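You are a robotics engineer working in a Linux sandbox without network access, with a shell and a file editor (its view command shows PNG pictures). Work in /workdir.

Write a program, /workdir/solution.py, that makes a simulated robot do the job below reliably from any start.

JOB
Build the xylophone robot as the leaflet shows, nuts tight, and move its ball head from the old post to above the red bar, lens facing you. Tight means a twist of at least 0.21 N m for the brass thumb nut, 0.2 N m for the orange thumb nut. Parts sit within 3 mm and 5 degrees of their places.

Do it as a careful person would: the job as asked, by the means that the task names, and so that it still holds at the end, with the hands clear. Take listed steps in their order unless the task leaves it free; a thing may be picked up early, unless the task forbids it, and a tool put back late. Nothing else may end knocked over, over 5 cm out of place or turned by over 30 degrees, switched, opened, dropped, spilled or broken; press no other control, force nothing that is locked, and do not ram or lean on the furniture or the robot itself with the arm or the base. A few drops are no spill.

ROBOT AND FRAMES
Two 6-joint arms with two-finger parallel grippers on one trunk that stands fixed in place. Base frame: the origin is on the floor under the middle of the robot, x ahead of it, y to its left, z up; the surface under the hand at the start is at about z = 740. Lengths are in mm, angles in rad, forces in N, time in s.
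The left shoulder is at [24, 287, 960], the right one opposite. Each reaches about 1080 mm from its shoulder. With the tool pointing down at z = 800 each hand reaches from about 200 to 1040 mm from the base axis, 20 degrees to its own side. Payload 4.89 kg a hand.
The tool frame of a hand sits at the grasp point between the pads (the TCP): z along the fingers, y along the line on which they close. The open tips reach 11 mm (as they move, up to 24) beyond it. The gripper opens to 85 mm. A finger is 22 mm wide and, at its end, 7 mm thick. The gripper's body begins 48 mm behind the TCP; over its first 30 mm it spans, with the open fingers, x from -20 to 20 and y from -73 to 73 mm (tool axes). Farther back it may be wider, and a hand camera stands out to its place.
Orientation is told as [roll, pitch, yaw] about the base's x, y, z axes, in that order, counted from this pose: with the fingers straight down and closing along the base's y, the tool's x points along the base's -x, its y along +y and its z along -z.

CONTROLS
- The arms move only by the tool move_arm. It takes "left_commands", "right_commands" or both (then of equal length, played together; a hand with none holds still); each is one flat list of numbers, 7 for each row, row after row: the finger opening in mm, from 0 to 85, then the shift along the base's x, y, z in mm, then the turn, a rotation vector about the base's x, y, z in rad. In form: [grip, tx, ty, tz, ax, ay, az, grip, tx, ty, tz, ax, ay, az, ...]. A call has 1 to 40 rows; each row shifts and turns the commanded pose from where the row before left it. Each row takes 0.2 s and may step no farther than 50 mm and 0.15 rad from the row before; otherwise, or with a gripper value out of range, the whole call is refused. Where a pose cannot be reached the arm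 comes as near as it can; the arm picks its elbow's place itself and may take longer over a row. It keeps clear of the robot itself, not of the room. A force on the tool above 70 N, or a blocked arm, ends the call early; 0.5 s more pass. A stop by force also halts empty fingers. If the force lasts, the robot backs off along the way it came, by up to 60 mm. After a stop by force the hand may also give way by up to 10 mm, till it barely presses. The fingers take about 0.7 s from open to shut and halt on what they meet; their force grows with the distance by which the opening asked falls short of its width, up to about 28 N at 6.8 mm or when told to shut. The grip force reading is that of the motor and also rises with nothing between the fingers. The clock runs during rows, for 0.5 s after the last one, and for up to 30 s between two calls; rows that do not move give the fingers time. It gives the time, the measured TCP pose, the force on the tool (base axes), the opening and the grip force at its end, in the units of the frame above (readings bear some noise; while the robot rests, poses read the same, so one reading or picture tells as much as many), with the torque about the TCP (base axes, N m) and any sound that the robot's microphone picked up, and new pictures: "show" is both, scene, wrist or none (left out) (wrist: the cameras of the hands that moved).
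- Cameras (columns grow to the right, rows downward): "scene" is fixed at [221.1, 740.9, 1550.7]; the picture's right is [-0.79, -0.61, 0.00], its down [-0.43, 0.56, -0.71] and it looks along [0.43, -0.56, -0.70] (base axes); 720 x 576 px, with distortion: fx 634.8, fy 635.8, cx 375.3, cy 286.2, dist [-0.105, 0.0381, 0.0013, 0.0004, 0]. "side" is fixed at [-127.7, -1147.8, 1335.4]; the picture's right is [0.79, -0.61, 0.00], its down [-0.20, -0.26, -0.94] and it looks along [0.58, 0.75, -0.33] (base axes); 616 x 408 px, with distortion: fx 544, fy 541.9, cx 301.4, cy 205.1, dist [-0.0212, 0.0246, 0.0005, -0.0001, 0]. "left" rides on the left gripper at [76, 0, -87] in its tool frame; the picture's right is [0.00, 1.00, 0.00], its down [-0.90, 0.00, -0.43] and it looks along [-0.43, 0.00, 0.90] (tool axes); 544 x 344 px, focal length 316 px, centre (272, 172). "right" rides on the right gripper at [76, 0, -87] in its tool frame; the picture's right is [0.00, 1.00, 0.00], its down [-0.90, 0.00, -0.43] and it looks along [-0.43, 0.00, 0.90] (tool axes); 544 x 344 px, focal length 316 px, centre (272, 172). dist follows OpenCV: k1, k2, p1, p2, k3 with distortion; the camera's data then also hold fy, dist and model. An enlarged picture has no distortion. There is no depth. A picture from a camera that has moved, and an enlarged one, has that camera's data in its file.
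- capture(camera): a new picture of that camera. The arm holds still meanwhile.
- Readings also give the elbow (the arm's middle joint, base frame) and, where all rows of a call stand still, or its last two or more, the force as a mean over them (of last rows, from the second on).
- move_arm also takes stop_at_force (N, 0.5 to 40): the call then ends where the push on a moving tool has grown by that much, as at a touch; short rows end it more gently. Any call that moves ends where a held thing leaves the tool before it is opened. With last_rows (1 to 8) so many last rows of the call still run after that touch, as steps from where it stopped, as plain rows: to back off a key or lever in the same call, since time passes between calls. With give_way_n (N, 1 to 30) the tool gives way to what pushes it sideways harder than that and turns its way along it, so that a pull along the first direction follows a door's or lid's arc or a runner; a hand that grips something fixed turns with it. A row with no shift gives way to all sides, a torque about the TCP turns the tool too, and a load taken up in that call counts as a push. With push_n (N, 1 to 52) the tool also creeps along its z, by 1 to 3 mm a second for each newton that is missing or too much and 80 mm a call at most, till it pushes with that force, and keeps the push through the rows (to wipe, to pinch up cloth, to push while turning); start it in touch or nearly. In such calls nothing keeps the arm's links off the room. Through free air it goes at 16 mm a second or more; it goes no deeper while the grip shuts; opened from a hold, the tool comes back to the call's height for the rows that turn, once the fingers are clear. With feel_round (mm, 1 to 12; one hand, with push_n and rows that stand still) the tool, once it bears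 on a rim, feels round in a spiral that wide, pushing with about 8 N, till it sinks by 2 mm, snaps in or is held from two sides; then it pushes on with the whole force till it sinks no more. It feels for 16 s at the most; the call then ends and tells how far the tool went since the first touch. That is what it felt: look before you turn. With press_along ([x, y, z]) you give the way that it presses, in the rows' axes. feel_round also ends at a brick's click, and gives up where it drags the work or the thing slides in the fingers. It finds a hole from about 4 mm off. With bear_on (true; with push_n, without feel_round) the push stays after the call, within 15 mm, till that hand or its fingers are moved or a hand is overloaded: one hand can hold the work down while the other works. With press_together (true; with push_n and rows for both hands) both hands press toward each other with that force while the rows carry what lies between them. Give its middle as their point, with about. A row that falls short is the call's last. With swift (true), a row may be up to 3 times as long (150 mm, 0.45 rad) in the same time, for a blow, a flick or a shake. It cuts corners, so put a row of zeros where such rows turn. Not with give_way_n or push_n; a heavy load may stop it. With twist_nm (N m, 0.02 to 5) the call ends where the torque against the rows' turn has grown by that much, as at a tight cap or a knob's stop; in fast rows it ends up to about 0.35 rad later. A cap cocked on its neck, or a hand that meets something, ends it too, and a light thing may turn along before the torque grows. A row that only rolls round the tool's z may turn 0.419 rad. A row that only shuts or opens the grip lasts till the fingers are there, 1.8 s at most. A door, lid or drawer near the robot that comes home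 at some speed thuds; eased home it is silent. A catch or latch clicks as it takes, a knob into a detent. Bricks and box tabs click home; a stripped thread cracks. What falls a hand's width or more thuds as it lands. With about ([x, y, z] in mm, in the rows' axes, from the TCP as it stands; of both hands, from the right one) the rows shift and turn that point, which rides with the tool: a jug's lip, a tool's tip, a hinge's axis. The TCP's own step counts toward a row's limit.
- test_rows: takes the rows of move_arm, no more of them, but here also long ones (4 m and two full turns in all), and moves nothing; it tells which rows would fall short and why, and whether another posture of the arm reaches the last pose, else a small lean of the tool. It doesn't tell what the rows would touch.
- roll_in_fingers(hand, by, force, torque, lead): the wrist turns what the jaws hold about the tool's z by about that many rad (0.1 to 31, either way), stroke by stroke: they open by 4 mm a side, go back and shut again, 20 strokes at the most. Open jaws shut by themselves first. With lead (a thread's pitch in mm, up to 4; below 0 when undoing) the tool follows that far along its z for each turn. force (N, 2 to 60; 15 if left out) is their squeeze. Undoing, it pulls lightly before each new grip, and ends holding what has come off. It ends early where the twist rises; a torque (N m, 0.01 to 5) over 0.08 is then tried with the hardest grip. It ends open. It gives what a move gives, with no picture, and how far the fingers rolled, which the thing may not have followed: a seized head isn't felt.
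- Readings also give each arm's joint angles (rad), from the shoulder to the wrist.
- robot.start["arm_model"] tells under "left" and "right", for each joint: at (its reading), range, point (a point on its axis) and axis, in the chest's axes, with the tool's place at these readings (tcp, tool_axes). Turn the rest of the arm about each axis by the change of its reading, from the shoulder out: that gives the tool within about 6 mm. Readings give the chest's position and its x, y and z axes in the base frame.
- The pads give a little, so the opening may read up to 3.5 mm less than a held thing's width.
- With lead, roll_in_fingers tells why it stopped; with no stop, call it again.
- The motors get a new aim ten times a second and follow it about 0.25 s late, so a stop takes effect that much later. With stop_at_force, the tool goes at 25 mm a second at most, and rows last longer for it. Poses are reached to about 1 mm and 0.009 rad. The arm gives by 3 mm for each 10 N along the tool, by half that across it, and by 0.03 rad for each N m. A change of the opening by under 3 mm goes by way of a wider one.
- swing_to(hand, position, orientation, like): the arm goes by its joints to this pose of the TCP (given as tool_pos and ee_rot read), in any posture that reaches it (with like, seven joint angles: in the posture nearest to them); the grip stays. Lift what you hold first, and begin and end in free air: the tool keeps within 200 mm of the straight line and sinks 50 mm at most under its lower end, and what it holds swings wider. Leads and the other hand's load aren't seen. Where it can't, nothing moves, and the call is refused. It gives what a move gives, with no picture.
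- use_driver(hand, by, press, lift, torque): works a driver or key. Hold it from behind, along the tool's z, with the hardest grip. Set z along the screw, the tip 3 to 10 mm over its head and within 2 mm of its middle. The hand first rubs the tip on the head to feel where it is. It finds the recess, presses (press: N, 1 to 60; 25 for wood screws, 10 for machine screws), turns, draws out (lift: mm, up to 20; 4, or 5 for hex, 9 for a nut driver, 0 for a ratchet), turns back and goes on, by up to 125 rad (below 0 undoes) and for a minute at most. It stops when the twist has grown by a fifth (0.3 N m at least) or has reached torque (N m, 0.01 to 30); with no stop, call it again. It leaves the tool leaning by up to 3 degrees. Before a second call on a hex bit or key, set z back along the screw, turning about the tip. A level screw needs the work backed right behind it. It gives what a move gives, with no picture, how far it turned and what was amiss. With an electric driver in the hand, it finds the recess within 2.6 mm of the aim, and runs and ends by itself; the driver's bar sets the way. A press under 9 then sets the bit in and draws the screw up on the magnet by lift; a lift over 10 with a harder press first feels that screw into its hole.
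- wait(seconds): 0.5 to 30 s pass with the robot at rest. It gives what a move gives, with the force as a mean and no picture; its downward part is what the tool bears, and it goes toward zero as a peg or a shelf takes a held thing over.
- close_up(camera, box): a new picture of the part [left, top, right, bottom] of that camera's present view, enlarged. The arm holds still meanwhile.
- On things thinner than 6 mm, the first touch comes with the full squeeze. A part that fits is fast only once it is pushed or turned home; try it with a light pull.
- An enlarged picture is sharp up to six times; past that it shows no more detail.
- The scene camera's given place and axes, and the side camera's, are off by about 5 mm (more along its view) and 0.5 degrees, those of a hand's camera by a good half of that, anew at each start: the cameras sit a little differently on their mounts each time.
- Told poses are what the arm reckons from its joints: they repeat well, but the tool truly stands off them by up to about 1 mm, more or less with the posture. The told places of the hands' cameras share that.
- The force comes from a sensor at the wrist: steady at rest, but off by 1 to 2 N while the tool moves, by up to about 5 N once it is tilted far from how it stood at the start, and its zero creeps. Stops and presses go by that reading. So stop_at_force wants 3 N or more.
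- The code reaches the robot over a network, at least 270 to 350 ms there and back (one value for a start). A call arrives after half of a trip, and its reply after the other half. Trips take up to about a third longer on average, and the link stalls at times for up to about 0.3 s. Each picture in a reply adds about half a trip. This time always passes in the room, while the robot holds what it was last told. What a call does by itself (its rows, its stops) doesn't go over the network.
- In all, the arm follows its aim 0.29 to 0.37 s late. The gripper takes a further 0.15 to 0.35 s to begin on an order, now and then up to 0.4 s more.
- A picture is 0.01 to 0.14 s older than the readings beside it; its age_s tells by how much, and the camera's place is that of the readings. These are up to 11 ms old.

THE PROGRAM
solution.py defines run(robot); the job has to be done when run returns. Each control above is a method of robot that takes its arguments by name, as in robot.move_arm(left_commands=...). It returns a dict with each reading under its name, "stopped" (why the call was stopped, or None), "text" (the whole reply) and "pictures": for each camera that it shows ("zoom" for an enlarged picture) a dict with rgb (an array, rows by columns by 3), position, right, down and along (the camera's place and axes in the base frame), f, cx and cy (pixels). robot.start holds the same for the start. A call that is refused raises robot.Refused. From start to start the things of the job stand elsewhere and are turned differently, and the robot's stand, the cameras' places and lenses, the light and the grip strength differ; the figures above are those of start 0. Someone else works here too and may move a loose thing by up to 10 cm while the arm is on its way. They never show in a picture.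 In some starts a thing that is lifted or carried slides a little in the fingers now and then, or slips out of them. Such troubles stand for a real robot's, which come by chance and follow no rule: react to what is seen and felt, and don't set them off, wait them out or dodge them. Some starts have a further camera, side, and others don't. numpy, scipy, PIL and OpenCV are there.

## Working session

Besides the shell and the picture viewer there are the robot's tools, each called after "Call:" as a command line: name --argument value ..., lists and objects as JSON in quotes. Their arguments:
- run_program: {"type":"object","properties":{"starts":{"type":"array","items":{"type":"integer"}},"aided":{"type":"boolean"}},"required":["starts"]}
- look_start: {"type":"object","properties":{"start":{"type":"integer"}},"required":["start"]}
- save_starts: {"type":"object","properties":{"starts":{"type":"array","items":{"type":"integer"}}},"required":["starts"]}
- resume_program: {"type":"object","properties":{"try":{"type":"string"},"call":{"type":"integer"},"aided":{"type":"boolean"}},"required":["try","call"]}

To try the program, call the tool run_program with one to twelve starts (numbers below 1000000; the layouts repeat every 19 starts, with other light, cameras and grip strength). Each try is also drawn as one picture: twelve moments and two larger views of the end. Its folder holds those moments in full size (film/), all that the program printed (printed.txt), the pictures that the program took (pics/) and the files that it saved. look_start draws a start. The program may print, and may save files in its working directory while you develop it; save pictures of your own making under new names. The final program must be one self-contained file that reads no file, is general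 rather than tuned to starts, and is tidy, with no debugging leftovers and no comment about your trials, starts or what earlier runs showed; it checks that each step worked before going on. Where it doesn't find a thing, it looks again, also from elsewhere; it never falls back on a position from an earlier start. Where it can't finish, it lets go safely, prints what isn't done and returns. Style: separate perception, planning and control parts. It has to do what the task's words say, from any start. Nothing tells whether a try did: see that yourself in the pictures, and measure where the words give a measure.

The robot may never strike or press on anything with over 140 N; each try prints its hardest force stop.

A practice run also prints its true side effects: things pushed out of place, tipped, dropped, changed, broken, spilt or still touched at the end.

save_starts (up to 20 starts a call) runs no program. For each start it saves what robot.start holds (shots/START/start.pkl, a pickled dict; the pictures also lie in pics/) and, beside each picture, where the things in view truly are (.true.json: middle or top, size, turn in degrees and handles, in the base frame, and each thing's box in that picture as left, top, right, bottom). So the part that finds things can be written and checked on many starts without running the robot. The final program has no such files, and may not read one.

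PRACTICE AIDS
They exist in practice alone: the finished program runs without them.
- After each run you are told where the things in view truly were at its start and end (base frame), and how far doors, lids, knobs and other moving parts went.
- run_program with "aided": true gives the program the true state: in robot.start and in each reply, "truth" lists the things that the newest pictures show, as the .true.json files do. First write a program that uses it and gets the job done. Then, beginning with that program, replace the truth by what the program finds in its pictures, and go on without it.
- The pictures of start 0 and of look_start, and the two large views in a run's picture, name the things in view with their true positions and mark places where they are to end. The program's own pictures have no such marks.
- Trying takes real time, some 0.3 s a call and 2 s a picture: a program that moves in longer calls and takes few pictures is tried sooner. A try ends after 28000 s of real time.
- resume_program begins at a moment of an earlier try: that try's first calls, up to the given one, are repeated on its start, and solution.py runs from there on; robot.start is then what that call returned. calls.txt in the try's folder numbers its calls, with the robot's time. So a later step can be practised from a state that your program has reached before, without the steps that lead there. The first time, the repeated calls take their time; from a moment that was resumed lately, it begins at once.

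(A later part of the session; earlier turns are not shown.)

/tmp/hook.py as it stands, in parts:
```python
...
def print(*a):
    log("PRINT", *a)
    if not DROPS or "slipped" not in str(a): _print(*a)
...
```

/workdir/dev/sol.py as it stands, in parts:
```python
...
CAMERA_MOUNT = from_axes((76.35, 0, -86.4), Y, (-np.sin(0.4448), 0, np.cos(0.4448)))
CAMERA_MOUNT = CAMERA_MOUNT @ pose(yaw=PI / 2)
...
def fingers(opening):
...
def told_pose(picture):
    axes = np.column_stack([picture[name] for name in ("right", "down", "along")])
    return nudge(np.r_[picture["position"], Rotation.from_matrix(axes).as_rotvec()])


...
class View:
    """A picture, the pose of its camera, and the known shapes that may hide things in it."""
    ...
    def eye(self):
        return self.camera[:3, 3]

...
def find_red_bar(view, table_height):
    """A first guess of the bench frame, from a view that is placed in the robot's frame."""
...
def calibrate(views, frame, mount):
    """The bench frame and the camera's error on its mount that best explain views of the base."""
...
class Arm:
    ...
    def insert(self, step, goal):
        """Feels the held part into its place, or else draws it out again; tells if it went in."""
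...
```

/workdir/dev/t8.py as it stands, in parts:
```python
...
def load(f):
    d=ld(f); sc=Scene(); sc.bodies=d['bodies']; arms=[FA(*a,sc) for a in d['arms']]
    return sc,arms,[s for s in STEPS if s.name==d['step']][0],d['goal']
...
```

Call:
run_program --starts '[1055,1056,1057,1058,1059,1061,1062,1064,1065,1066]'

```text
start 1055: the program ran to its end; ended at 1071 s after 367 calls; force stops 0; side effects: none; picture: runs/057_start1055/film.png
truly, at the start (base frame, mm): neck column middle [806.0, -320.0, 767.0], turned -150.0 degrees; lower neck link middle [495.0, -188.0, 758.0], turned -75.0 degrees; upper neck link middle [732.0, -211.0, 758.0], turned -140.0 degrees; head collar middle [697.0, -375.0, 746.0], turned 59.0 degrees; ball head middle [740.0, -121.0, 832.0], turned 180.0 degrees; striker carriage middle [790.0, 325.0, 755.0], turned 62.0 degrees; striker solenoid middle [509.0, 215.0, 760.0], turned -83.0 degrees; striker mallet middle [597.0, 332.0, 757.0], turned -110.0 degrees; striker carriage middle [700.0, 532.0, 755.0], turned -56.0 degrees; striker solenoid middle [943.0, 300.0, 760.0], turned -165.0 degrees; striker mallet middle [619.0, 390.0, 757.0], turned -110.0 degrees; striker carriage middle [397.0, 475.0, 755.0], turned -41.0 degrees; striker solenoid middle [826.0, 381.0, 760.0], turned -18.0 degrees; striker mallet middle [640.0, 448.0, 757.0], turned -110.0 degrees; brass thumb nut middle [616.0, -473.0, 747.0], turned 115.0 degrees; orange thumb nut middle [633.0, -222.0, 747.0], turned 57.0 degrees
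truly, at the end (base frame, mm): neck column middle [736.0, -16.0, 807.0], turned -137.0 degrees; lower neck link middle [706.0, -46.0, 853.0], turned -136.0 degrees; upper neck link middle [646.0, -45.0, 865.0], turned 134.0 degrees; head collar middle [616.0, -15.0, 865.0], turned 76.0 degrees; ball head middle [615.0, -15.0, 897.0], turned -90.0 degrees; striker carriage middle [739.0, 149.0, 795.0], turned -91.0 degrees; striker solenoid middle [756.0, 149.0, 815.0], turned -85.0 degrees; striker mallet middle [676.0, 83.0, 801.0], turned -91.0 degrees; striker carriage middle [739.0, 83.0, 795.0], turned -90.0 degrees; striker solenoid middle [755.0, 216.0, 815.0], turned -165.0 degrees; striker mallet middle [676.0, 150.0, 801.0], turned -91.0 degrees; striker carriage middle [739.0, 215.0, 795.0], turned -90.0 degrees; striker solenoid middle [755.0, 83.0, 815.0], turned -34.0 degrees; striker mallet middle [676.0, 216.0, 801.0], turned -91.0 degrees; brass thumb nut middle [736.0, -16.0, 854.0], turned 54.0 degrees; orange thumb nut middle [675.0, -76.0, 866.0], turned 71.0 degrees
the xylophone robot is built

start 1056: the program ran to its end; ended at 1209 s after 410 calls; force stops 0; side effects: none; picture: runs/057_start1056/film.png
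truly, at the start (base frame, mm): neck column middle [815.0, -142.0, 767.0], turned 77.0 degrees; lower neck link middle [801.0, -562.0, 758.0], turned -54.0 degrees; upper neck link middle [709.0, -423.0, 758.0], turned -48.0 degrees; head collar middle [839.0, -277.0, 746.0], turned -168.0 degrees; ball head middle [740.0, -221.0, 832.0], turned 180.0 degrees; striker carriage middle [791.0, 425.0, 755.0], turned -150.0 degrees; striker solenoid middle [805.0, 94.0, 760.0], turned -178.0 degrees; striker mallet middle [654.0, 217.0, 757.0], turned -91.0 degrees; striker carriage middle [784.0, 181.0, 755.0], turned 0.0 degrees; striker solenoid middle [725.0, 397.0, 760.0], turned 20.0 degrees; striker mallet middle [655.0, 279.0, 757.0], turned -91.0 degrees; striker carriage middle [584.0, 417.0, 755.0], turned 168.0 degrees; striker solenoid middle [523.0, 286.0, 760.0], turned 101.0 degrees; striker mallet middle [656.0, 341.0, 757.0], turned -91.0 degrees; brass thumb nut middle [738.0, -312.0, 747.0], turned 109.0 degrees; orange thumb nut middle [617.0, -555.0, 747.0], turned 59.0 degrees
truly, at the end (base frame, mm): neck column middle [735.0, -116.0, 807.0], turned 92.0 degrees; lower neck link middle [706.0, -146.0, 853.0], turned -136.0 degrees; upper neck link middle [646.0, -145.0, 865.0], turned 134.0 degrees; head collar middle [617.0, -114.0, 865.0], turned -151.0 degrees; ball head middle [615.0, -114.0, 897.0], turned -90.0 degrees; striker carriage middle [739.0, 48.0, 795.0], turned -90.0 degrees; striker solenoid middle [755.0, -18.0, 815.0], turned 174.0 degrees; striker mallet middle [676.0, -18.0, 801.0], turned -91.0 degrees; striker carriage middle [739.0, 114.0, 795.0], turned -90.0 degrees; striker solenoid middle [755.0, 114.0, 815.0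], turned -170.0 degrees; striker mallet middle [676.0, 114.0, 801.0], turned -91.0 degrees; striker carriage middle [739.0, -18.0, 795.0], turned -90.0 degrees; striker solenoid middle [755.0, 49.0, 815.0], turned 13.0 degrees; striker mallet middle [676.0, 48.0, 801.0], turned -91.0 degrees; brass thumb nut middle [736.0, -116.0, 854.0], turned 51.0 degrees; orange thumb nut middle [675.0, -175.0, 866.0], turned -20.0 degrees
the solenoid slipped out of the fingers
the xylophone robot is built

start 1057: the program ran to its end; ended at 1166 s after 389 calls; force stops 0; side effects: none; picture: runs/057_start1057/film.png
truly, at the start (base frame, mm): neck column middle [791.0, -295.0, 767.0], turned 150.0 degrees; lower neck link middle [680.0, -334.0, 758.0], turned -171.0 degrees; upper neck link middle [526.0, -311.0, 758.0], turned -46.0 degrees; head collar middle [629.0, -414.0, 746.0], turned 60.0 degrees; ball head middle [740.0, -221.0, 832.0], turned 180.0 degrees; striker carriage middle [716.0, 488.0, 755.0], turned -15.0 degrees; striker solenoid middle [870.0, 393.0, 760.0], turned -170.0 degrees; striker mallet middle [521.0, 213.0, 757.0], turned -88.0 degrees; striker carriage middle [717.0, 261.0, 755.0], turned 47.0 degrees; striker solenoid middle [816.0, 379.0, 760.0], turned 58.0 degrees; striker mallet middle [519.0, 275.0, 757.0], turned -88.0 degrees; striker carriage middle [584.0, 476.0, 755.0], turned 3.0 degrees; striker solenoid middle [435.0, 55.0, 760.0], turned -13.0 degrees; striker mallet middle [517.0, 337.0, 757.0], turned -88.0 degrees; brass thumb nut middle [883.0, -348.0, 747.0], turned -147.0 degrees; orange thumb nut middle [801.0, -547.0, 747.0], turned 123.0 degrees
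truly, at the end (base frame, mm): neck column middle [736.0, -116.0, 807.0], turned 173.0 degrees; lower neck link middle [706.0, -146.0, 853.0], turned -136.0 degrees; upper neck link middle [646.0, -146.0, 865.0], turned 134.0 degrees; head collar middle [617.0, -115.0, 865.0], turned 134.0 degrees; ball head middle [616.0, -115.0, 897.0], turned -90.0 degrees; striker carriage middle [739.0, 49.0, 795.0], turned -90.0 degrees; striker solenoid middle [755.0, 115.0, 815.0], turned -170.0 degrees; striker mallet middle [676.0, -17.0, 801.0], turned -90.0 degrees; striker carriage middle [739.0, 115.0, 795.0], turned -90.0 degrees; striker solenoid middle [755.0, 50.0, 815.0], turned 58.0 degrees; striker mallet middle [676.0, 50.0, 801.0], turned -90.0 degrees; striker carriage middle [739.0, -17.0, 795.0], turned -90.0 degrees; striker solenoid middle [755.0, -17.0, 815.0], turned -17.0 degrees; striker mallet middle [676.0, 114.0, 801.0], turned -91.0 degrees; brass thumb nut middle [736.0, -116.0, 854.0], turned 153.0 degrees; orange thumb nut middle [676.0, -176.0, 866.0], turned 135.0 degrees
the upper link slipped out of the fingers
the xylophone robot is built

start 1058: the program ran to its end; ended at 1098 s after 369 calls; force stops 0; side effects: none; picture: runs/057_start1058/film.png
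truly, at the start (base frame, mm): neck column middle [586.0, -244.0, 767.0], turned -117.0 degrees; lower neck link middle [510.0, -255.0, 758.0], turned -110.0 degrees; upper neck link middle [715.0, -362.0, 758.0], turned -24.0 degrees; head collar middle [727.0, -463.0, 746.0], turned -48.0 degrees; ball head middle [740.0, -121.0, 832.0], turned 180.0 degrees; striker carriage middle [982.0, 433.0, 755.0], turned -153.0 degrees; striker solenoid middle [732.0, 386.0, 760.0], turned -125.0 degrees; striker mallet middle [602.0, 326.0, 757.0], turned -92.0 degrees; striker carriage middle [366.0, 213.0, 755.0], turned 75.0 degrees; striker solenoid middle [481.0, 271.0, 760.0], turned 151.0 degrees; striker mallet middle [604.0, 387.0, 757.0], turned -92.0 degrees; striker carriage middle [737.0, 442.0, 755.0], turned 62.0 degrees; striker solenoid middle [657.0, 584.0, 760.0], turned 29.0 degrees; striker mallet middle [607.0, 449.0, 757.0], turned -92.0 degrees; brass thumb nut middle [765.0, -211.0, 747.0], turned 45.0 degrees; orange thumb nut middle [884.0, -215.0, 747.0], turned 71.0 degrees
truly, at the end (base frame, mm): neck column middle [736.0, -16.0, 807.0], turned -98.0 degrees; lower neck link middle [706.0, -46.0, 853.0], turned -136.0 degrees; upper neck link middle [646.0, -45.0, 865.0], turned 134.0 degrees; head collar middle [617.0, -14.0, 865.0], turned -63.0 degrees; ball head middle [615.0, -15.0, 897.0], turned -91.0 degrees; striker carriage middle [739.0, 215.0, 795.0], turned -90.0 degrees; striker solenoid middle [755.0, 83.0, 815.0], turned -145.0 degrees; striker mallet middle [676.0, 83.0, 801.0], turned -91.0 degrees; striker carriage middle [739.0, 149.0, 795.0], turned -90.0 degrees; striker solenoid middle [755.0, 215.0, 815.0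], turned 164.0 degrees; striker mallet middle [676.0, 149.0, 801.0], turned -91.0 degrees; striker carriage middle [739.0, 83.0, 795.0], turned -90.0 degrees; striker solenoid middle [756.0, 148.0, 815.0], turned 30.0 degrees; striker mallet middle [676.0, 216.0, 801.0], turned -91.0 degrees; brass thumb nut middle [736.0, -16.0, 854.0], turned -29.0 degrees; orange thumb nut middle [675.0, -75.0, 866.0], turned 100.0 degrees
the xylophone robot is built

start 1059: the program ran to its end; ended at 1182 s after 384 calls; force stops 0; side effects: none; picture: runs/057_start1059/film.png
truly, at the start (base frame, mm): neck column middle [666.0, -234.0, 767.0], turned 163.0 degrees; lower neck link middle [543.0, -199.0, 758.0], turned 5.0 degrees; upper neck link middle [862.0, -363.0, 758.0], turned 94.0 degrees; head collar middle [791.0, -92.0, 746.0], turned 111.0 degrees; ball head middle [740.0, -121.0, 832.0], turned 180.0 degrees; striker carriage middle [796.0, 22.0, 755.0], turned -168.0 degrees; striker solenoid middle [769.0, 461.0, 760.0], turned 107.0 degrees; striker mallet middle [633.0, 298.0, 757.0], turned -79.0 degrees; striker carriage middle [610.0, 501.0, 755.0], turned -82.0 degrees; striker solenoid middle [462.0, 295.0, 760.0], turned -104.0 degrees; striker mallet middle [622.0, 359.0, 757.0], turned -79.0 degrees; striker carriage middle [750.0, 324.0, 755.0], turned 167.0 degrees; striker solenoid middle [798.0, 293.0, 760.0], turned 26.0 degrees; striker mallet middle [610.0, 420.0, 757.0], turned -79.0 degrees; brass thumb nut middle [724.0, -172.0, 747.0], turned 4.0 degrees; orange thumb nut middle [449.0, -25.0, 747.0], turned -129.0 degrees
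truly, at the end (base frame, mm): neck column middle [736.0, -16.0, 807.0], turned 158.0 degrees; lower neck link middle [706.0, -46.0, 853.0], turned -136.0 degrees; upper neck link middle [646.0, -45.0, 865.0], turned 134.0 degrees; head collar middle [616.0, -15.0, 865.0], turned 126.0 degrees; ball head middle [615.0, -15.0, 897.0], turned -90.0 degrees; striker carriage middle [739.0, 215.0, 795.0], turned -90.0 degrees; striker solenoid middle [755.0, 149.0, 815.0], turned 107.0 degrees; striker mallet middle [676.0, 83.0, 801.0], turned -91.0 degrees; striker carriage middle [739.0, 83.0, 795.0], turned -90.0 degrees; striker solenoid middle [756.0, 216.0, 815.0], turned -100.0 degrees; striker mallet middle [676.0, 215.0, 801.0], turned -90.0 degrees; striker carriage middle [739.0, 149.0, 795.0], turned -90.0 degrees; striker solenoid middle [755.0, 83.0, 815.0], turned -75.0 degrees; striker mallet middle [676.0, 148.0, 801.0], turned -90.0 degrees; brass thumb nut middle [736.0, -16.0, 854.0], turned 81.0 degrees; orange thumb nut middle [675.0, -75.0, 866.0], turned -100.0 degrees
the column is not as it was seen
the xylophone robot is built

start 1061: the program ran to its end; ended at 1111 s after 364 calls; force stops 0; side effects: none; picture: runs/057_start1061/film.png
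truly, at the start (base frame, mm): neck column middle [966.0, -305.0, 767.0], turned 17.0 degrees; lower neck link middle [721.0, -219.0, 758.0], turned 20.0 degrees; upper neck link middle [524.0, -129.0, 758.0], turned -101.0 degrees; head collar middle [578.0, -354.0, 746.0], turned -136.0 degrees; ball head middle [740.0, -121.0, 832.0], turned 180.0 degrees; striker carriage middle [796.0, 392.0, 755.0], turned -119.0 degrees; striker solenoid middle [533.0, 83.0, 760.0], turned -61.0 degrees; striker mallet middle [637.0, 312.0, 757.0], turned -71.0 degrees; striker carriage middle [430.0, 406.0, 755.0], turned 64.0 degrees; striker solenoid middle [710.0, 557.0, 760.0], turned -6.0 degrees; striker mallet middle [616.0, 371.0, 757.0], turned -71.0 degrees; striker carriage middle [607.0, 517.0, 755.0], turned -48.0 degrees; striker solenoid middle [798.0, 107.0, 760.0], turned -38.0 degrees; striker mallet middle [596.0, 429.0, 757.0], turned -71.0 degrees; brass thumb nut middle [779.0, -326.0, 747.0], turned 94.0 degrees; orange thumb nut middle [406.0, -225.0, 747.0], turned 94.0 degrees
truly, at the end (base frame, mm): neck column middle [737.0, -16.0, 807.0], turned 38.0 degrees; lower neck link middle [706.0, -46.0, 853.0], turned -136.0 degrees; upper neck link middle [646.0, -44.0, 865.0], turned 133.0 degrees; head collar middle [617.0, -14.0, 865.0], turned -120.0 degrees; ball head middle [615.0, -14.0, 897.0], turned -90.0 degrees; striker carriage middle [739.0, 149.0, 795.0], turned -90.0 degrees; striker solenoid middle [755.0, 149.0, 815.0], turned -64.0 degrees; striker mallet middle [676.0, 83.0, 801.0], turned -91.0 degrees; striker carriage middle [739.0, 215.0, 795.0], turned -90.0 degrees; striker solenoid middle [756.0, 215.0, 815.0],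 turned 9.0 degrees; striker mallet middle [676.0, 215.0, 801.0], turned -91.0 degrees; striker carriage middle [739.0, 83.0, 795.0], turned -90.0 degrees; striker solenoid middle [755.0, 83.0, 815.0], turned -58.0 degrees; striker mallet middle [676.0, 149.0, 801.0], turned -91.0 degrees; brass thumb nut middle [736.0, -16.0, 854.0], turned 38.0 degrees; orange thumb nut middle [675.0, -75.0, 866.0], turned 34.0 degrees
the xylophone robot is built

start 1062: the program ran to its end; ended at 2198 s after 732 calls; force stops 0; side effects: none; picture: runs/057_start1062/film.png
truly, at the start (base frame, mm): neck column middle [861.0, -312.0, 767.0], turned -8.0 degrees; lower neck link middle [754.0, -255.0, 758.0], turned 111.0 degrees; upper neck link middle [977.0, -252.0, 758.0], turned -12.0 degrees; head collar middle [856.0, -250.0, 746.0], turned 80.0 degrees; ball head middle [840.0, -121.0, 832.0], turned 180.0 degrees; striker carriage middle [897.0, 298.0, 755.0], turned -102.0 degrees; striker solenoid middle [972.0, 287.0, 760.0], turned 66.0 degrees; striker mallet middle [576.0, 283.0, 757.0], turned -104.0 degrees; striker carriage middle [752.0, 509.0, 755.0], turned -95.0 degrees; striker solenoid middle [775.0, 351.0, 760.0], turned -57.0 degrees; striker mallet middle [591.0, 344.0, 757.0], turned -104.0 degrees; striker carriage middle [1040.0, 362.0, 755.0], turned 159.0 degrees; striker solenoid middle [886.0, 180.0, 760.0], turned -83.0 degrees; striker mallet middle [606.0, 404.0, 757.0], turned -104.0 degrees; brass thumb nut middle [949.0, -386.0, 747.0], turned -83.0 degrees; orange thumb nut middle [857.0, -385.0, 747.0], turned -97.0 degrees
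truly, at the end (base frame, mm): neck column middle [856.0, -354.0, 755.0], turned -7.0 degrees; lower neck link middle [754.0, -255.0, 758.0], turned 111.0 degrees; upper neck link middle [977.0, -252.0, 758.0], turned -12.0 degrees; head collar middle [856.0, -250.0, 746.0], turned 80.0 degrees; ball head middle [840.0, -121.0, 832.0], turned 180.0 degrees; striker carriage middle [839.0, 149.0, 795.0], turned -90.0 degrees; striker solenoid middle [856.0, 149.0, 815.0], turned 64.0 degrees; striker mallet middle [776.0, 83.0, 801.0], turned -90.0 degrees; striker carriage middle [839.0, 83.0, 795.0], turned -90.0 degrees; striker solenoid middle [855.0, 83.0, 815.0], turned -143.0 degrees; striker mallet middle [776.0, 149.0, 801.0], turned -91.0 degrees; striker carriage middle [839.0, 215.0, 795.0], turned -90.0 degrees; striker solenoid middle [856.0, 214.0, 815.0], turned -84.0 degrees; striker mallet middle [776.0, 215.0, 801.0], turned -90.0 degrees; brass thumb nut middle [949.0, -386.0, 747.0], turned -83.0 degrees; orange thumb nut middle [856.0, -423.0, 747.0], turned -108.0 degrees
the carriage slipped out of the fingers
the column slipped out of the fingers
no column is seen that the hands can take
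no column is seen that the hands can take
no column is seen that the hands can take
no column is seen that the hands can take
no column is seen that the hands can take
no column is seen that the hands can take
no column is seen that the hands can take
no column is seen that the hands can take
no column is seen that the hands can take
no column is seen that the hands can take
no column is seen that the hands can take
giving up on the column
not done: column, lower link, brass nut, upper link, orange nut, collar, head

start 1064: the program ran to its end; ended at 1367 s after 460 calls; force stops 0; side effects: none; picture: runs/057_start1064/film.png
truly, at the start (base frame, mm): neck column middle [796.0, -100.0, 767.0], turned 95.0 degrees; lower neck link middle [724.0, -340.0, 758.0], turned -100.0 degrees; upper neck link middle [468.0, -219.0, 758.0], turned 35.0 degrees; head collar middle [854.0, -477.0, 746.0], turned -106.0 degrees; ball head middle [740.0, -221.0, 832.0], turned 180.0 degrees; striker carriage middle [885.0, 444.0, 755.0], turned 137.0 degrees; striker solenoid middle [791.0, 102.0, 760.0], turned 140.0 degrees; striker mallet middle [647.0, 214.0, 757.0], turned -92.0 degrees; striker carriage middle [367.0, 315.0, 755.0], turned 115.0 degrees; striker solenoid middle [760.0, 174.0, 760.0], turned -57.0 degrees; striker mallet middle [649.0, 276.0, 757.0], turned -92.0 degrees; striker carriage middle [678.0, 402.0, 755.0], turned -73.0 degrees; striker solenoid middle [749.0, 269.0, 760.0], turned 153.0 degrees; striker mallet middle [652.0, 338.0, 757.0], turned -92.0 degrees; brass thumb nut middle [627.0, -420.0, 747.0], turned -157.0 degrees; orange thumb nut middle [699.0, -509.0, 747.0], turned -49.0 degrees
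truly, at the end (base frame, mm): neck column middle [736.0, -116.0, 807.0], turned 111.0 degrees; lower neck link middle [706.0, -146.0, 853.0], turned -136.0 degrees; upper neck link middle [646.0, -145.0, 865.0], turned 133.0 degrees; head collar middle [617.0, -114.0, 865.0], turned -121.0 degrees; ball head middle [615.0, -114.0, 897.0], turned -90.0 degrees; striker carriage middle [739.0, 49.0, 795.0], turned -90.0 degrees; striker solenoid middle [756.0, 115.0, 815.0], turned 128.0 degrees; striker mallet middle [675.0, -17.0, 801.0], turned -91.0 degrees; striker carriage middle [739.0, 115.0, 795.0], turned -90.0 degrees; striker solenoid middle [755.0, -17.0, 815.0], turned 0.0 degrees; striker mallet middle [676.0, 115.0, 801.0], turned -91.0 degrees; striker carriage middle [739.0, -17.0, 795.0], turned -90.0 degrees; striker solenoid middle [755.0, 49.0, 815.0], turned 140.0 degrees; striker mallet middle [676.0, 49.0, 801.0], turned -90.0 degrees; brass thumb nut middle [736.0, -116.0, 854.0], turned 146.0 degrees; orange thumb nut middle [675.0, -175.0, 866.0], turned -35.0 degrees
the carriage is not as it was seen
the solenoid slipped out of the fingers
the xylophone robot is built

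start 1065: the program ran to its end; ended at 105 s after 49 calls; force stops 0; side effects: none; picture: runs/057_start1065/film.png
truly, at the start (base frame, mm): neck column middle [631.0, -362.0, 767.0], turned 71.0 degrees; lower neck link middle [967.0, -272.0, 758.0], turned -139.0 degrees; upper neck link middle [684.0, -516.0, 758.0], turned -156.0 degrees; head collar middle [773.0, -291.0, 746.0], turned 120.0 degrees; ball head middle [790.0, -171.0, 832.0], turned 180.0 degrees; striker carriage middle [977.0, 382.0, 755.0], turned 110.0 degrees; striker solenoid middle [543.0, 194.0, 760.0], turned 18.0 degrees; striker mallet middle [656.0, 297.0, 757.0], turned -99.0 degrees; striker carriage middle [868.0, 373.0, 755.0], turned -172.0 degrees; striker solenoid middle [498.0, 305.0, 760.0], turned 140.0 degrees; striker mallet middle [665.0, 358.0, 757.0], turned -99.0 degrees; striker carriage middle [835.0, 491.0, 755.0], turned 102.0 degrees; striker solenoid middle [793.0, 239.0, 760.0], turned 131.0 degrees; striker mallet middle [674.0, 420.0, 757.0], turned -99.0 degrees; brass thumb nut middle [710.0, -262.0, 747.0], turned -131.0 degrees; orange thumb nut middle [632.0, -309.0, 747.0], turned -69.0 degrees
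truly, at the end (base frame, mm): neck column middle [631.0, -362.0, 767.0], turned 71.0 degrees; lower neck link middle [967.0, -272.0, 758.0], turned -139.0 degrees; upper neck link middle [684.0, -516.0, 758.0], turned -156.0 degrees; head collar middle [773.0, -291.0, 746.0], turned 120.0 degrees; ball head middle [790.0, -171.0, 832.0], turned 180.0 degrees; striker carriage middle [977.0, 382.0, 755.0], turned 110.0 degrees; striker solenoid middle [543.0, 194.0, 760.0], turned 18.0 degrees; striker mallet middle [656.0, 297.0, 757.0], turned -99.0 degrees; striker carriage middle [868.0, 373.0, 755.0], turned -172.0 degrees; striker solenoid middle [498.0, 305.0, 760.0], turned 140.0 degrees; striker mallet middle [665.0, 358.0, 757.0], turned -99.0 degrees; striker carriage middle [835.0, 491.0, 755.0], turned 102.0 degrees; striker solenoid middle [793.0, 239.0, 760.0], turned 131.0 degrees; striker mallet middle [674.0, 420.0, 757.0], turned -99.0 degrees; brass thumb nut middle [710.0, -262.0, 747.0], turned -131.0 degrees; orange thumb nut middle [632.0, -309.0, 747.0], turned -69.0 degrees
the pictures do not fit the xylophone
not done: carriage 1, carriage 2, carriage 3, solenoid 1, solenoid 2, solenoid 3, mallet 1, mallet 2, mallet 3, column, lower link, brass nut, upper link, orange nut, collar, head

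start 1066: the program ran to its end; ended at 1086 s after 366 calls; force stops 0; side effects: none; picture: runs/057_start1066/film.png
truly, at the start (base frame, mm): neck column middle [519.0, -222.0, 767.0], turned 153.0 degrees; lower neck link middle [482.0, 126.0, 758.0], turned 116.0 degrees; upper neck link middle [728.0, -389.0, 758.0], turned -159.0 degrees; head collar middle [925.0, -316.0, 746.0], turned 100.0 degrees; ball head middle [740.0, -71.0, 832.0], turned 180.0 degrees; striker carriage middle [867.0, 565.0, 755.0], turned 21.0 degrees; striker solenoid middle [681.0, 488.0, 760.0], turned -55.0 degrees; striker mallet middle [550.0, 373.0, 757.0], turned -109.0 degrees; striker carriage middle [744.0, 534.0, 755.0], turned -99.0 degrees; striker solenoid middle [803.0, 103.0, 760.0], turned 82.0 degrees; striker mallet middle [569.0, 431.0, 757.0], turned -109.0 degrees; striker carriage middle [452.0, 489.0, 755.0], turned 85.0 degrees; striker solenoid middle [779.0, 410.0, 760.0], turned 50.0 degrees; striker mallet middle [589.0, 490.0, 757.0], turned -109.0 degrees; brass thumb nut middle [751.0, -164.0, 747.0], turned 48.0 degrees; orange thumb nut middle [475.0, 0.0, 747.0], turned -177.0 degrees
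truly, at the end (base frame, mm): neck column middle [737.0, 34.0, 807.0], turned 172.0 degrees; lower neck link middle [706.0, 4.0, 853.0], turned -136.0 degrees; upper neck link middle [646.0, 5.0, 865.0], turned 134.0 degrees; head collar middle [617.0, 35.0, 865.0], turned 117.0 degrees; ball head middle [615.0, 36.0, 897.0], turned -90.0 degrees; striker carriage middle [739.0, 199.0, 795.0], turned -90.0 degrees; striker solenoid middle [756.0, 265.0, 815.0], turned -56.0 degrees; striker mallet middle [676.0, 265.0, 801.0], turned -91.0 degrees; striker carriage middle [739.0, 133.0, 795.0], turned -90.0 degrees; striker solenoid middle [755.0, 199.0, 815.0], turned 99.0 degrees; striker mallet middle [676.0, 133.0, 801.0], turned -91.0 degrees; striker carriage middle [739.0, 265.0, 795.0], turned -90.0 degrees; striker solenoid middle [755.0, 133.0, 815.0], turned 24.0 degrees; striker mallet middle [676.0, 200.0, 801.0], turned -91.0 degrees; brass thumb nut middle [736.0, 34.0, 854.0], turned 61.0 degrees; orange thumb nut middle [675.0, -26.0, 866.0], turned 138.0 degrees
the xylophone robot is built
```

```bash
cd /workdir; ls runs/057_start1065/pics | grep png | tr '\n' ' '; cat runs/057_start1065/calls.txt | tr '\n' ';'; echo; python3 - <<'EOF'
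import glob, cv2, numpy as np
fs = sorted(glob.glob('/workdir/runs/057_start1065/pics/*.png'))
fs = [f for f in fs if 'scene' not in f and 'side' not in f]
ims=[]
for f in fs:
    im = cv2.resize(cv2.imread(f), (320,202)); cv2.putText(im, f.split('/')[-1], (5,15), 0, .5, (0,0,255), 1); ims.append(im)
while len(ims)%5: ims.append(ims[0]*0)
cv2.imwrite('/tmp/m1065.png', np.vstack([np.hstack(ims[i:i+5]) for i in range(0,len(ims),5)]))
EOF
grep -n "def calibrate" -B2 -A48 dev/src/3_perception.py; grep -n "def find_red_bar" -A32 dev/src/3_perception.py; ls runs/057_start1062/pics | grep png | tail -30 | tr '\n' ' '
```

```text
000_left.png 000_right.png 000_scene.png 000_side.png 005_right.png 007_right.png 010_right.png 012_right.png 015_right.png 017_right.png 020_right.png 022_right.png 025_right.png 027_right.png 033_left.png 035_left.png 038_left.png 040_left.png 043_left.png 046_left.png 049_left.png 051_left.png 054_left.png 056_left.png 059_left.png 061_left.png 1 3.3 s move_arm;2 4.9 s move_arm;3 7.1 s move_arm;4 7.5 s capture;5 9.8 s move_arm;6 10.1 s capture;7 13.7 s move_arm;8 14.1 s capture;9 17.7 s move_arm;10 18.1 s capture;11 21.7 s move_arm;12 22.1 s capture;13 25.9 s move_arm;14 26.3 s capture;15 31.1 s move_arm;16 31.4 s capture;17 34.2 s move_arm;18 34.6 s capture;19 37.1 s move_arm;20 37.5 s capture;21 39.9 s move_arm;22 40.2 s capture;23 42.8 s move_arm;24 44.4 s move_arm;25 49.3 s move_arm;26 49.7 s capture;27 51.9 s move_arm;28 52.2 s capture;29 55.9 s move_arm;30 56.2 s capture;31 60.8 s move_arm;32 61.2 s capture;33 64.7 s move_arm;34 65.1 s capture;35 69.0 s move_arm;36 69.3 s capture;37 77.7 s move_arm;38 78.0 s capture;39 80.3 s move_arm;40 80.7 s capture;41 84.3 s move_arm;42 84.6 s capture;43 88.3 s move_arm;44 88.7 s capture;45 92.3 s move_arm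;46 92.8 s capture;47 96.6 s move_arm;48 96.9 s capture;49 104.6 s move_arm;
284-
285-
286:def calibrate(views, frame, mount):
287-    """The bench frame and the camera's error on its mount that best explain views of the base."""
288-    shape = SHAPES["xylophone"]
289-
290-    def place_cameras(x):
291-        new_frame, new_mount = frame @ pose(x[:3], x[3] / 200), mount @ nudge(x[4:10] / scale)
292-        for view, jitter in zip(views, x[10:].reshape(-1, 3)):
293-            view.camera = shifted(inv(new_frame) @ view.told @ new_mount, jitter)
294-        return new_frame, new_mount
295-
296-    def errors(x):
297-        place_cameras(x)
298-        misses = [((view.project(points) - edges) * normals).sum(1)
299-                  for view, (points, edges, normals, _) in zip(views, matches)]
300-        robust = np.arcsinh(np.concatenate(misses) / 0.3)
301-        return np.r_[0.25 * robust, x[:10] / 5, x[10:] / 0.3]
302-
303-    scale, x = np.array([1, 1, 1, 300, 300, 300]), np.zeros(10 + 3 * len(views))
304-    place_cameras(x)
305-    poses = []
306-    for view in views:
307-        T = best_of(shape, [view], [np.eye(4)], grid(span(7, 1), span(7, 1), [0]), 1.5)
308-        poses.append(refine(shape, T, [view], (3, 3, 3, 0.01, 0.01, 0.02), None, (3, 2, 1, 0.5)).T)
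309-    for _ in range(2):
310-        matches = [view.matches(shape, T, 0.7) for view, T in zip(views, poses)]
311-        x = least_squares(errors, x, method="lm").x
312-        frame_and_mount, poses = place_cameras(x), [np.eye(4)] * len(views)
313-    support = refine(shape, np.eye(4), views, [0.01] * 3 + [0] * 3, reaches=[0.7]).support
314-    return (*frame_and_mount, support)
315-
316-
267:def find_red_bar(view, table_height):
268-    """A first guess of the bench frame, from a view that is placed in the robot's frame."""
269-    red, green, blue = view.smooth.transpose(2, 0, 1)
270-    for ratio in (1.9, 1.7, 2.2):
271-        mask = (red > ratio * green) & (green < 1.4 * blue + 8)
272-        if not mask.any():
273-            continue
274-        mask &= red > 0.65 * np.percentile(red[mask], 85)
275-        labels = cv2.connectedComponents(mask.astype(np.uint8))[1]
276-        for label in np.flatnonzero(np.bincount(labels.ravel())[1:] > 150) + 1:
277-            points = view.on_level(np.argwhere(labels == label)[:, ::-1], table_height + RED_BAR[2])
278-            variances, axes = np.linalg.eigh(np.cov(points[:, :2].T))
279-            width, length = np.sqrt(12 * variances.clip(0))
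280-            if 23 < width < 31 and 94 < length < 108:
281-                yaw = np.arctan(axes[1, 1] / axes[0, 1])
282-                return pose(points.mean(0), yaw) @ pose(-RED_BAR)
283-    return None
284-
285-
286-def calibrate(views, frame, mount):
287-    """The bench frame and the camera's error on its mount that best explain views of the base."""
288-    shape = SHAPES["xylophone"]
289-
290-    def place_cameras(x):
291-        new_frame, new_mount = frame @ pose(x[:3], x[3] / 200), mount @ nudge(x[4:10] / scale)
292-        for view, jitter in zip(views, x[10:].reshape(-1, 3)):
293-            view.camera = shifted(inv(new_frame) @ view.told @ new_mount, jitter)
294-        return new_frame, new_mount
295-
296-    def errors(x):
297-        place_cameras(x)
298-        misses = [((view.project(points) - edges) * normals).sum(1)
299-                  for view, (points, edges, normals, _) in zip(views, matches)]
727_right.png 729_right.png 731_right.png 734_right.png 736_right.png 738_right.png 740_right.png 742_right.png 744_right.png 747_left.png 749_left.png 751_left.png 753_left.png 755_left.png 757_left.png 759_left.png 761_left.png 764_right.png 766_right.png 768_right.png 770_right.png 773_right.png 775_right.png 777_right.png 779_right.png 781_right.png 783_right.png 785_right.png 787_right.png 789_right.png 
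```

View /tmp/m1065.png

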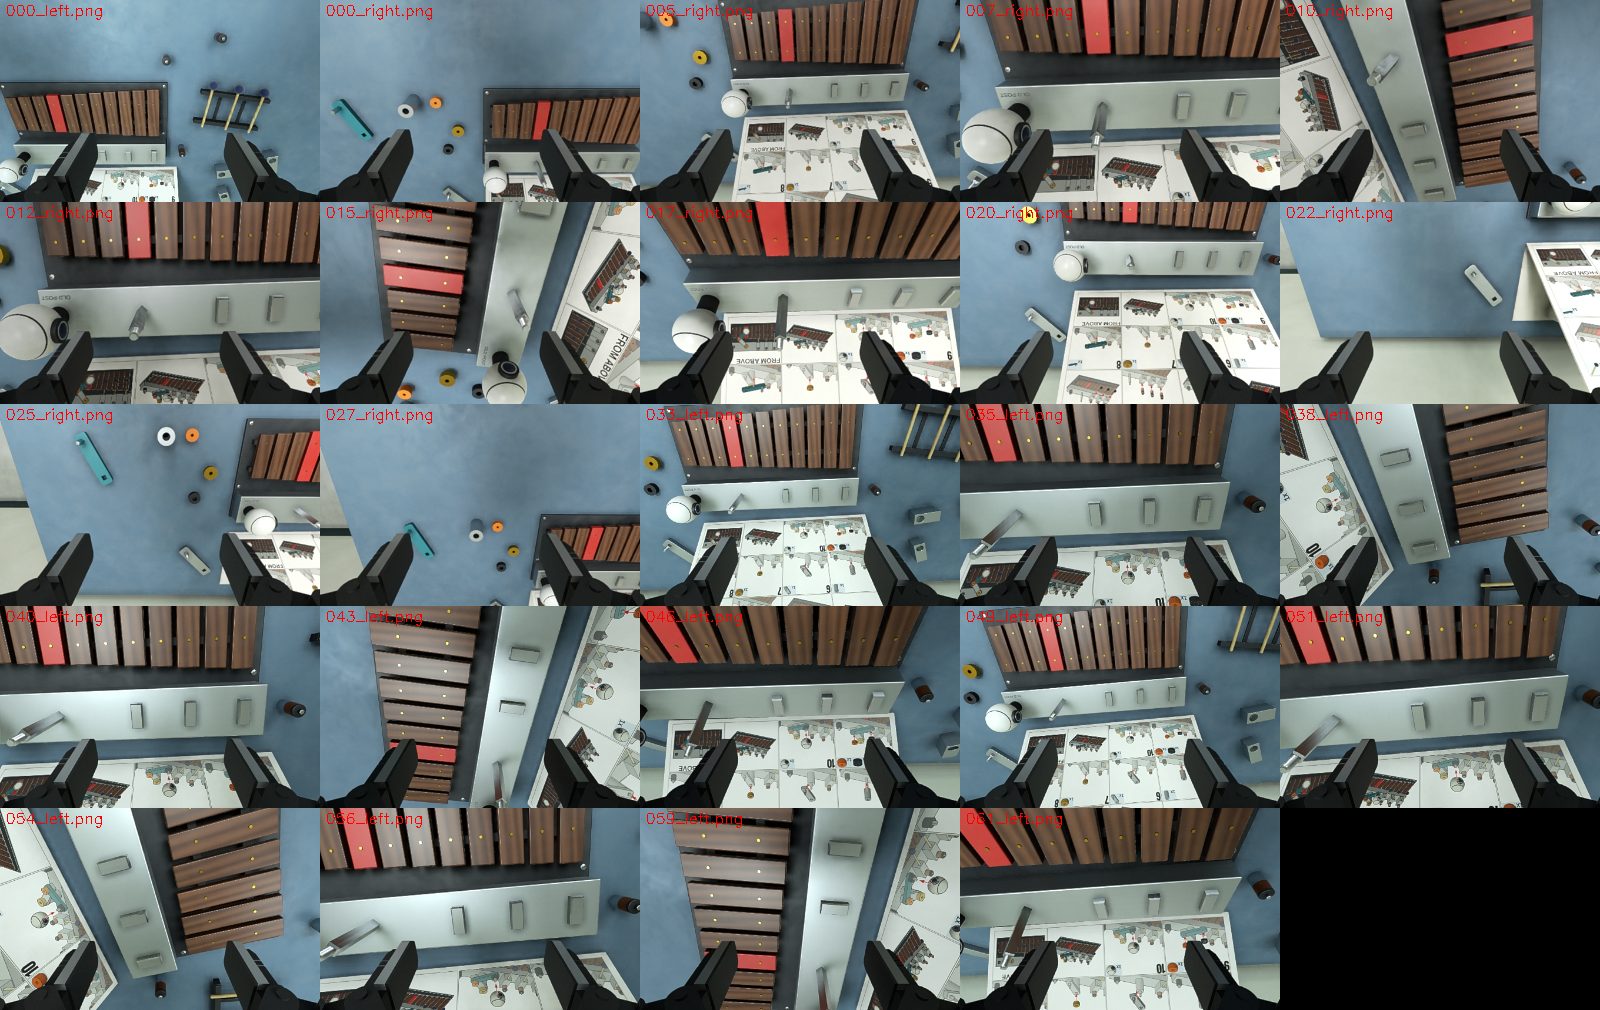

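```bash
cd /workdir; cat > dev/t18.py <<'EOF'
import sys; sys.path.insert(0,'/workdir/dev')
import json, glob, time
from sol import *
np.set_printoptions(suppress=True, precision=2, linewidth=200)
def ps(T): return f"{T[:3,3]} rpy{np.degrees(Rotation.from_matrix(T[:3,:3]).as_euler('xyz'))}"
def pic(f):
    d=json.load(open(f[:-4]+'.json')); d['rgb']=cv2.imread(f)[...,::-1].copy(); return d
def view(p,F,mount=np.eye(4),blockers=()):
    told=inv(F)@told_pose(p); tool=told@inv(CAMERA_MOUNT)
    return View(p,told@mount,tool,[(fingers(85),tool),*blockers])
if __name__=='__main__':
    d='/workdir/runs/057_start1065/pics/'
    for s in ('left','right'):
        p=pic(d+f'000_{s}.png'); F=find_red_bar(View(p,told_pose(p),None,[]),740); print(s,None if F is None else ps(F))
    R=[pic(d+f'{n:03d}_right.png') for n in (5,7,10,12,15,17)]
    L=[pic(d+f'{n:03d}_left.png') for n in (33,35,38,40,43,46)]
    FR,m,s=calibrate([view(p,F) for p in R],F,np.eye(4)); print('right',ps(FR),ps(m),s)
    FL,m,s=calibrate([view(p,F) for p in L],F,np.eye(4)); print('left raw',ps(FL),ps(m),s)
    FL,m,s=calibrate([view(p,FR) for p in L],FR,np.eye(4)); print('left from right',ps(FL),ps(m),s)
EOF
python3 dev/t18.py; grep -n "^def best_of" -A22 dev/src/3_perception.py; grep -n "^def turned" -A8 dev/src/*.py;  grep -n "^def refine" -A40 dev/src/3_perception.py
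```

```text
left [785.22 -65.38 740.  ] rpy[ 0.    0.   -0.36]
right [777.59 -76.45 740.  ] rpy[ 0.   0.  -2.2]
right [785.97 -67.25 739.79] rpy[0.   0.   0.11] [ 1.73  0.5  -0.62] rpy[-0.09  0.16 -0.19] 0.8462877948393225
left raw [779.86 -80.47 740.56] rpy[ 0.    0.   -2.45] [10.15  0.91  0.59] rpy[ 0.35 -2.9   1.6 ] 0.42824293250371975
left from right [785.82 -66.59 740.28] rpy[ 0.    0.   -0.02] [-0.83 -0.98 -2.34] rpy[ 0.16  0.03 -0.01] 0.8525860784021464
253:def best_of(shape, views, poses, shifts, coarseness):
254-    """The pose and shift, of those given, that the views bear out best."""
255-    table = np.array([sum(view.scores(shape, T, shifts, coarseness) for view in views)
256-                      for T in poses])
257-    row, column = np.unravel_index(table.argmax(), table.shape)
258-    return shifted(poses[row], shifts[column])
259-
260-
261-def turned(shape, T, axis, angles):
262-    """The poses of a shape turned about its middle."""
263-    pivot = pose(apply(T, shape.middle))
264-    return [pivot @ nudge(np.r_[0, 0, 0, angle * axis]) @ inv(pivot) @ T for angle in angles]
265-
266-
267-def find_red_bar(view, table_height):
268-    """A first guess of the bench frame, from a view that is placed in the robot's frame."""
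269-    red, green, blue = view.smooth.transpose(2, 0, 1)
270-    for ratio in (1.9, 1.7, 2.2):
271-        mask = (red > ratio * green) & (green < 1.4 * blue + 8)
272-        if not mask.any():
273-            continue
274-        mask &= red > 0.65 * np.percentile(red[mask], 85)
275-        labels = cv2.connectedComponents(mask.astype(np.uint8))[1]
dev/src/3_perception.py:261:def turned(shape, T, axis, angles):
dev/src/3_perception.py-262-    """The poses of a shape turned about its middle."""
dev/src/3_perception.py-263-    pivot = pose(apply(T, shape.middle))
dev/src/3_perception.py-264-    return [pivot @ nudge(np.r_[0, 0, 0, angle * axis]) @ inv(pivot) @ T for angle in angles]
dev/src/3_perception.py-265-
dev/src/3_perception.py-266-
dev/src/3_perception.py-267-def find_red_bar(view, table_height):
dev/src/3_perception.py-268-    """A first guess of the bench frame, from a view that is placed in the robot's frame."""
dev/src/3_perception.py-269-    red, green, blue = view.smooth.transpose(2, 0, 1)
221:def refine(shape, T, views, slack, pivot=None, reaches=(2, 1.2, 0.7, 0.5)):
222-    """Pulls a pose onto the pictures' edges.
223-
224-    slack tells how far it may be off along and about the axes of pivot, by default its middle.
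225-    """
226-    start, free = T, np.flatnonzero(slack)
227-    stiffness = 1 / np.array(slack, float)[free] ** 2
228-    change, support, seen = np.zeros(6), 0, 0
229-    pivot = pose(apply(T, shape.middle)) if pivot is None else pivot
230-    for reach in reaches:
231-        matches = [view.matches(shape, T, reach) for view in views]
232-        seen = sum(match[3] for match in matches)
233-        for _ in range(3):
234-            system, pull, support = np.diag(stiffness), stiffness * change[free], 0
235-            for view, (points, edges, normals, _) in zip(views, matches):
236-                placed = apply(T, points)
237-                local, size = view.local(placed), view.grain_size(apply(T, shape.middle))
238-                errors = ((view.project(placed) - edges) * normals).sum(1)
239-                slope = np.column_stack([normals, -(normals * local[:, :2]).sum(1) / local[:, 2]])
240-                slope = (slope * view.focal / local[:, 2:]) @ view.camera[:3, :3].T @ pivot[:3, :3]
241-                arms = apply(inv(pivot), placed) - change[:3]
242-                jacobian = np.column_stack([slope, np.cross(arms, slope)])[:, free]
243-                weights = 1 / (1 + (errors / max(0.5, reach / size / 3)) ** 2)
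244-                weights *= 100 / (len(points) + 30) / (1 + (0.15 / size) ** 2)
245-                system += jacobian.T @ (weights[:, None] * jacobian)
246-                pull += jacobian.T @ (weights * errors)
247-                support += (abs(errors) < max(0.8, 0.45 / size)).sum()
248-            change[free] -= np.linalg.solve(system, pull)
249-            T = pivot @ nudge(change) @ inv(pivot) @ start
250-    return Fit(T, support / (seen + 5), seen)
251-
252-
253-def best_of(shape, views, poses, shifts, coarseness):
254-    """The pose and shift, of those given, that the views bear out best."""
255-    table = np.array([sum(view.scores(shape, T, shifts, coarseness) for view in views)
256-                      for T in poses])
257-    row, column = np.unravel_index(table.argmax(), table.shape)
258-    return shifted(poses[row], shifts[column])
259-
260-
261-def turned(shape, T, axis, angles):
```

```bash
cd /workdir; ls runs/057_start1062/pics | grep png | awk -F_ '$1>255 && $1<420' | tr '\n' ' '; ls runs/057_start1062/film; sed -n '255,330p' runs/057_start1062/calls.txt | tr '\n' ';'
```

```text
259_left.png 260_zoom.png 278_left.png 279_zoom.png 297_left.png 298_zoom.png 304_zoom.png 308_left.png 309_zoom.png 312_right.png 319_right.png 322_right.png 324_right.png 326_right.png 328_right.png 330_right.png 333_right.png 335_right.png 337_right.png 339_right.png 341_right.png 343_right.png 345_right.png 348_right.png 350_right.png 353_left.png 355_left.png 357_left.png 359_left.png 361_left.png 365_right.png 367_right.png 369_right.png 371_right.png 374_right.png 376_right.png 378_right.png 381_left.png 383_left.png 385_left.png 387_left.png 389_left.png 392_left.png 394_left.png 396_left.png 399_right.png 401_right.png 403_right.png 405_right.png 408_right.png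 410_right.png 412_right.png 414_right.png 416_right.png 419_right.png 00_0s.png
01_43s.png
02_87s.png
03_244s.png
04_347s.png
05_502s.png
06_705s.png
07_970s.png
08_1289s.png
09_1608s.png
10_1894s.png
11_2198s.png
255 596.2 s move_arm;256 598.0 s move_arm;257 599.2 s move_arm;258 600.4 s move_arm;259 602.1 s move_arm;260 603.4 s move_arm;261 604.7 s move_arm;262 605.3 s capture;263 606.0 s close_up;264 607.9 s move_arm;265 609.7 s move_arm;266 610.9 s move_arm;267 612.2 s move_arm;268 616.1 s move_arm;269 616.5 s close_up;270 619.1 s move_arm;271 621.3 s move_arm;272 621.7 s capture;273 622.3 s close_up;274 627.4 s move_arm;275 632.5 s move_arm;276 632.9 s capture;277 637.2 s move_arm;278 639.4 s move_arm;279 641.4 s move_arm;280 643.5 s move_arm;281 645.8 s move_arm;282 648.5 s move_arm;283 648.9 s capture;284 652.4 s move_arm;285 652.8 s capture;286 656.2 s move_arm;287 656.6 s capture;288 669.7 s move_arm;289 670.1 s capture;290 673.6 s move_arm;291 674.0 s capture;292 677.4 s move_arm;293 677.8 s capture;294 704.9 s move_arm;295 705.2 s capture;296 708.7 s move_arm;297 709.1 s capture;298 712.6 s move_arm;299 713.0 s capture;300 722.5 s move_arm;301 722.9 s capture;302 726.4 s move_arm;303 726.8 s capture;304 730.2 s move_arm;305 730.6 s capture;306 738.6 s move_arm;307 739.0 s capture;308 742.5 s move_arm;309 742.9 s capture;310 746.3 s move_arm;311 746.7 s capture;312 756.1 s move_arm;313 760.8 s move_arm;314 761.2 s capture;315 764.3 s move_arm;316 764.7 s capture;317 766.9 s move_arm;318 767.3 s capture;319 769.7 s move_arm;320 770.1 s capture;321 773.4 s move_arm;322 773.8 s capture;323 778.0 s move_arm;324 782.4 s move_arm;325 782.8 s capture;326 785.6 s move_arm;327 786.1 s capture;328 788.4 s move_arm;329 788.8 s capture;330 791.3 s move_arm;
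```

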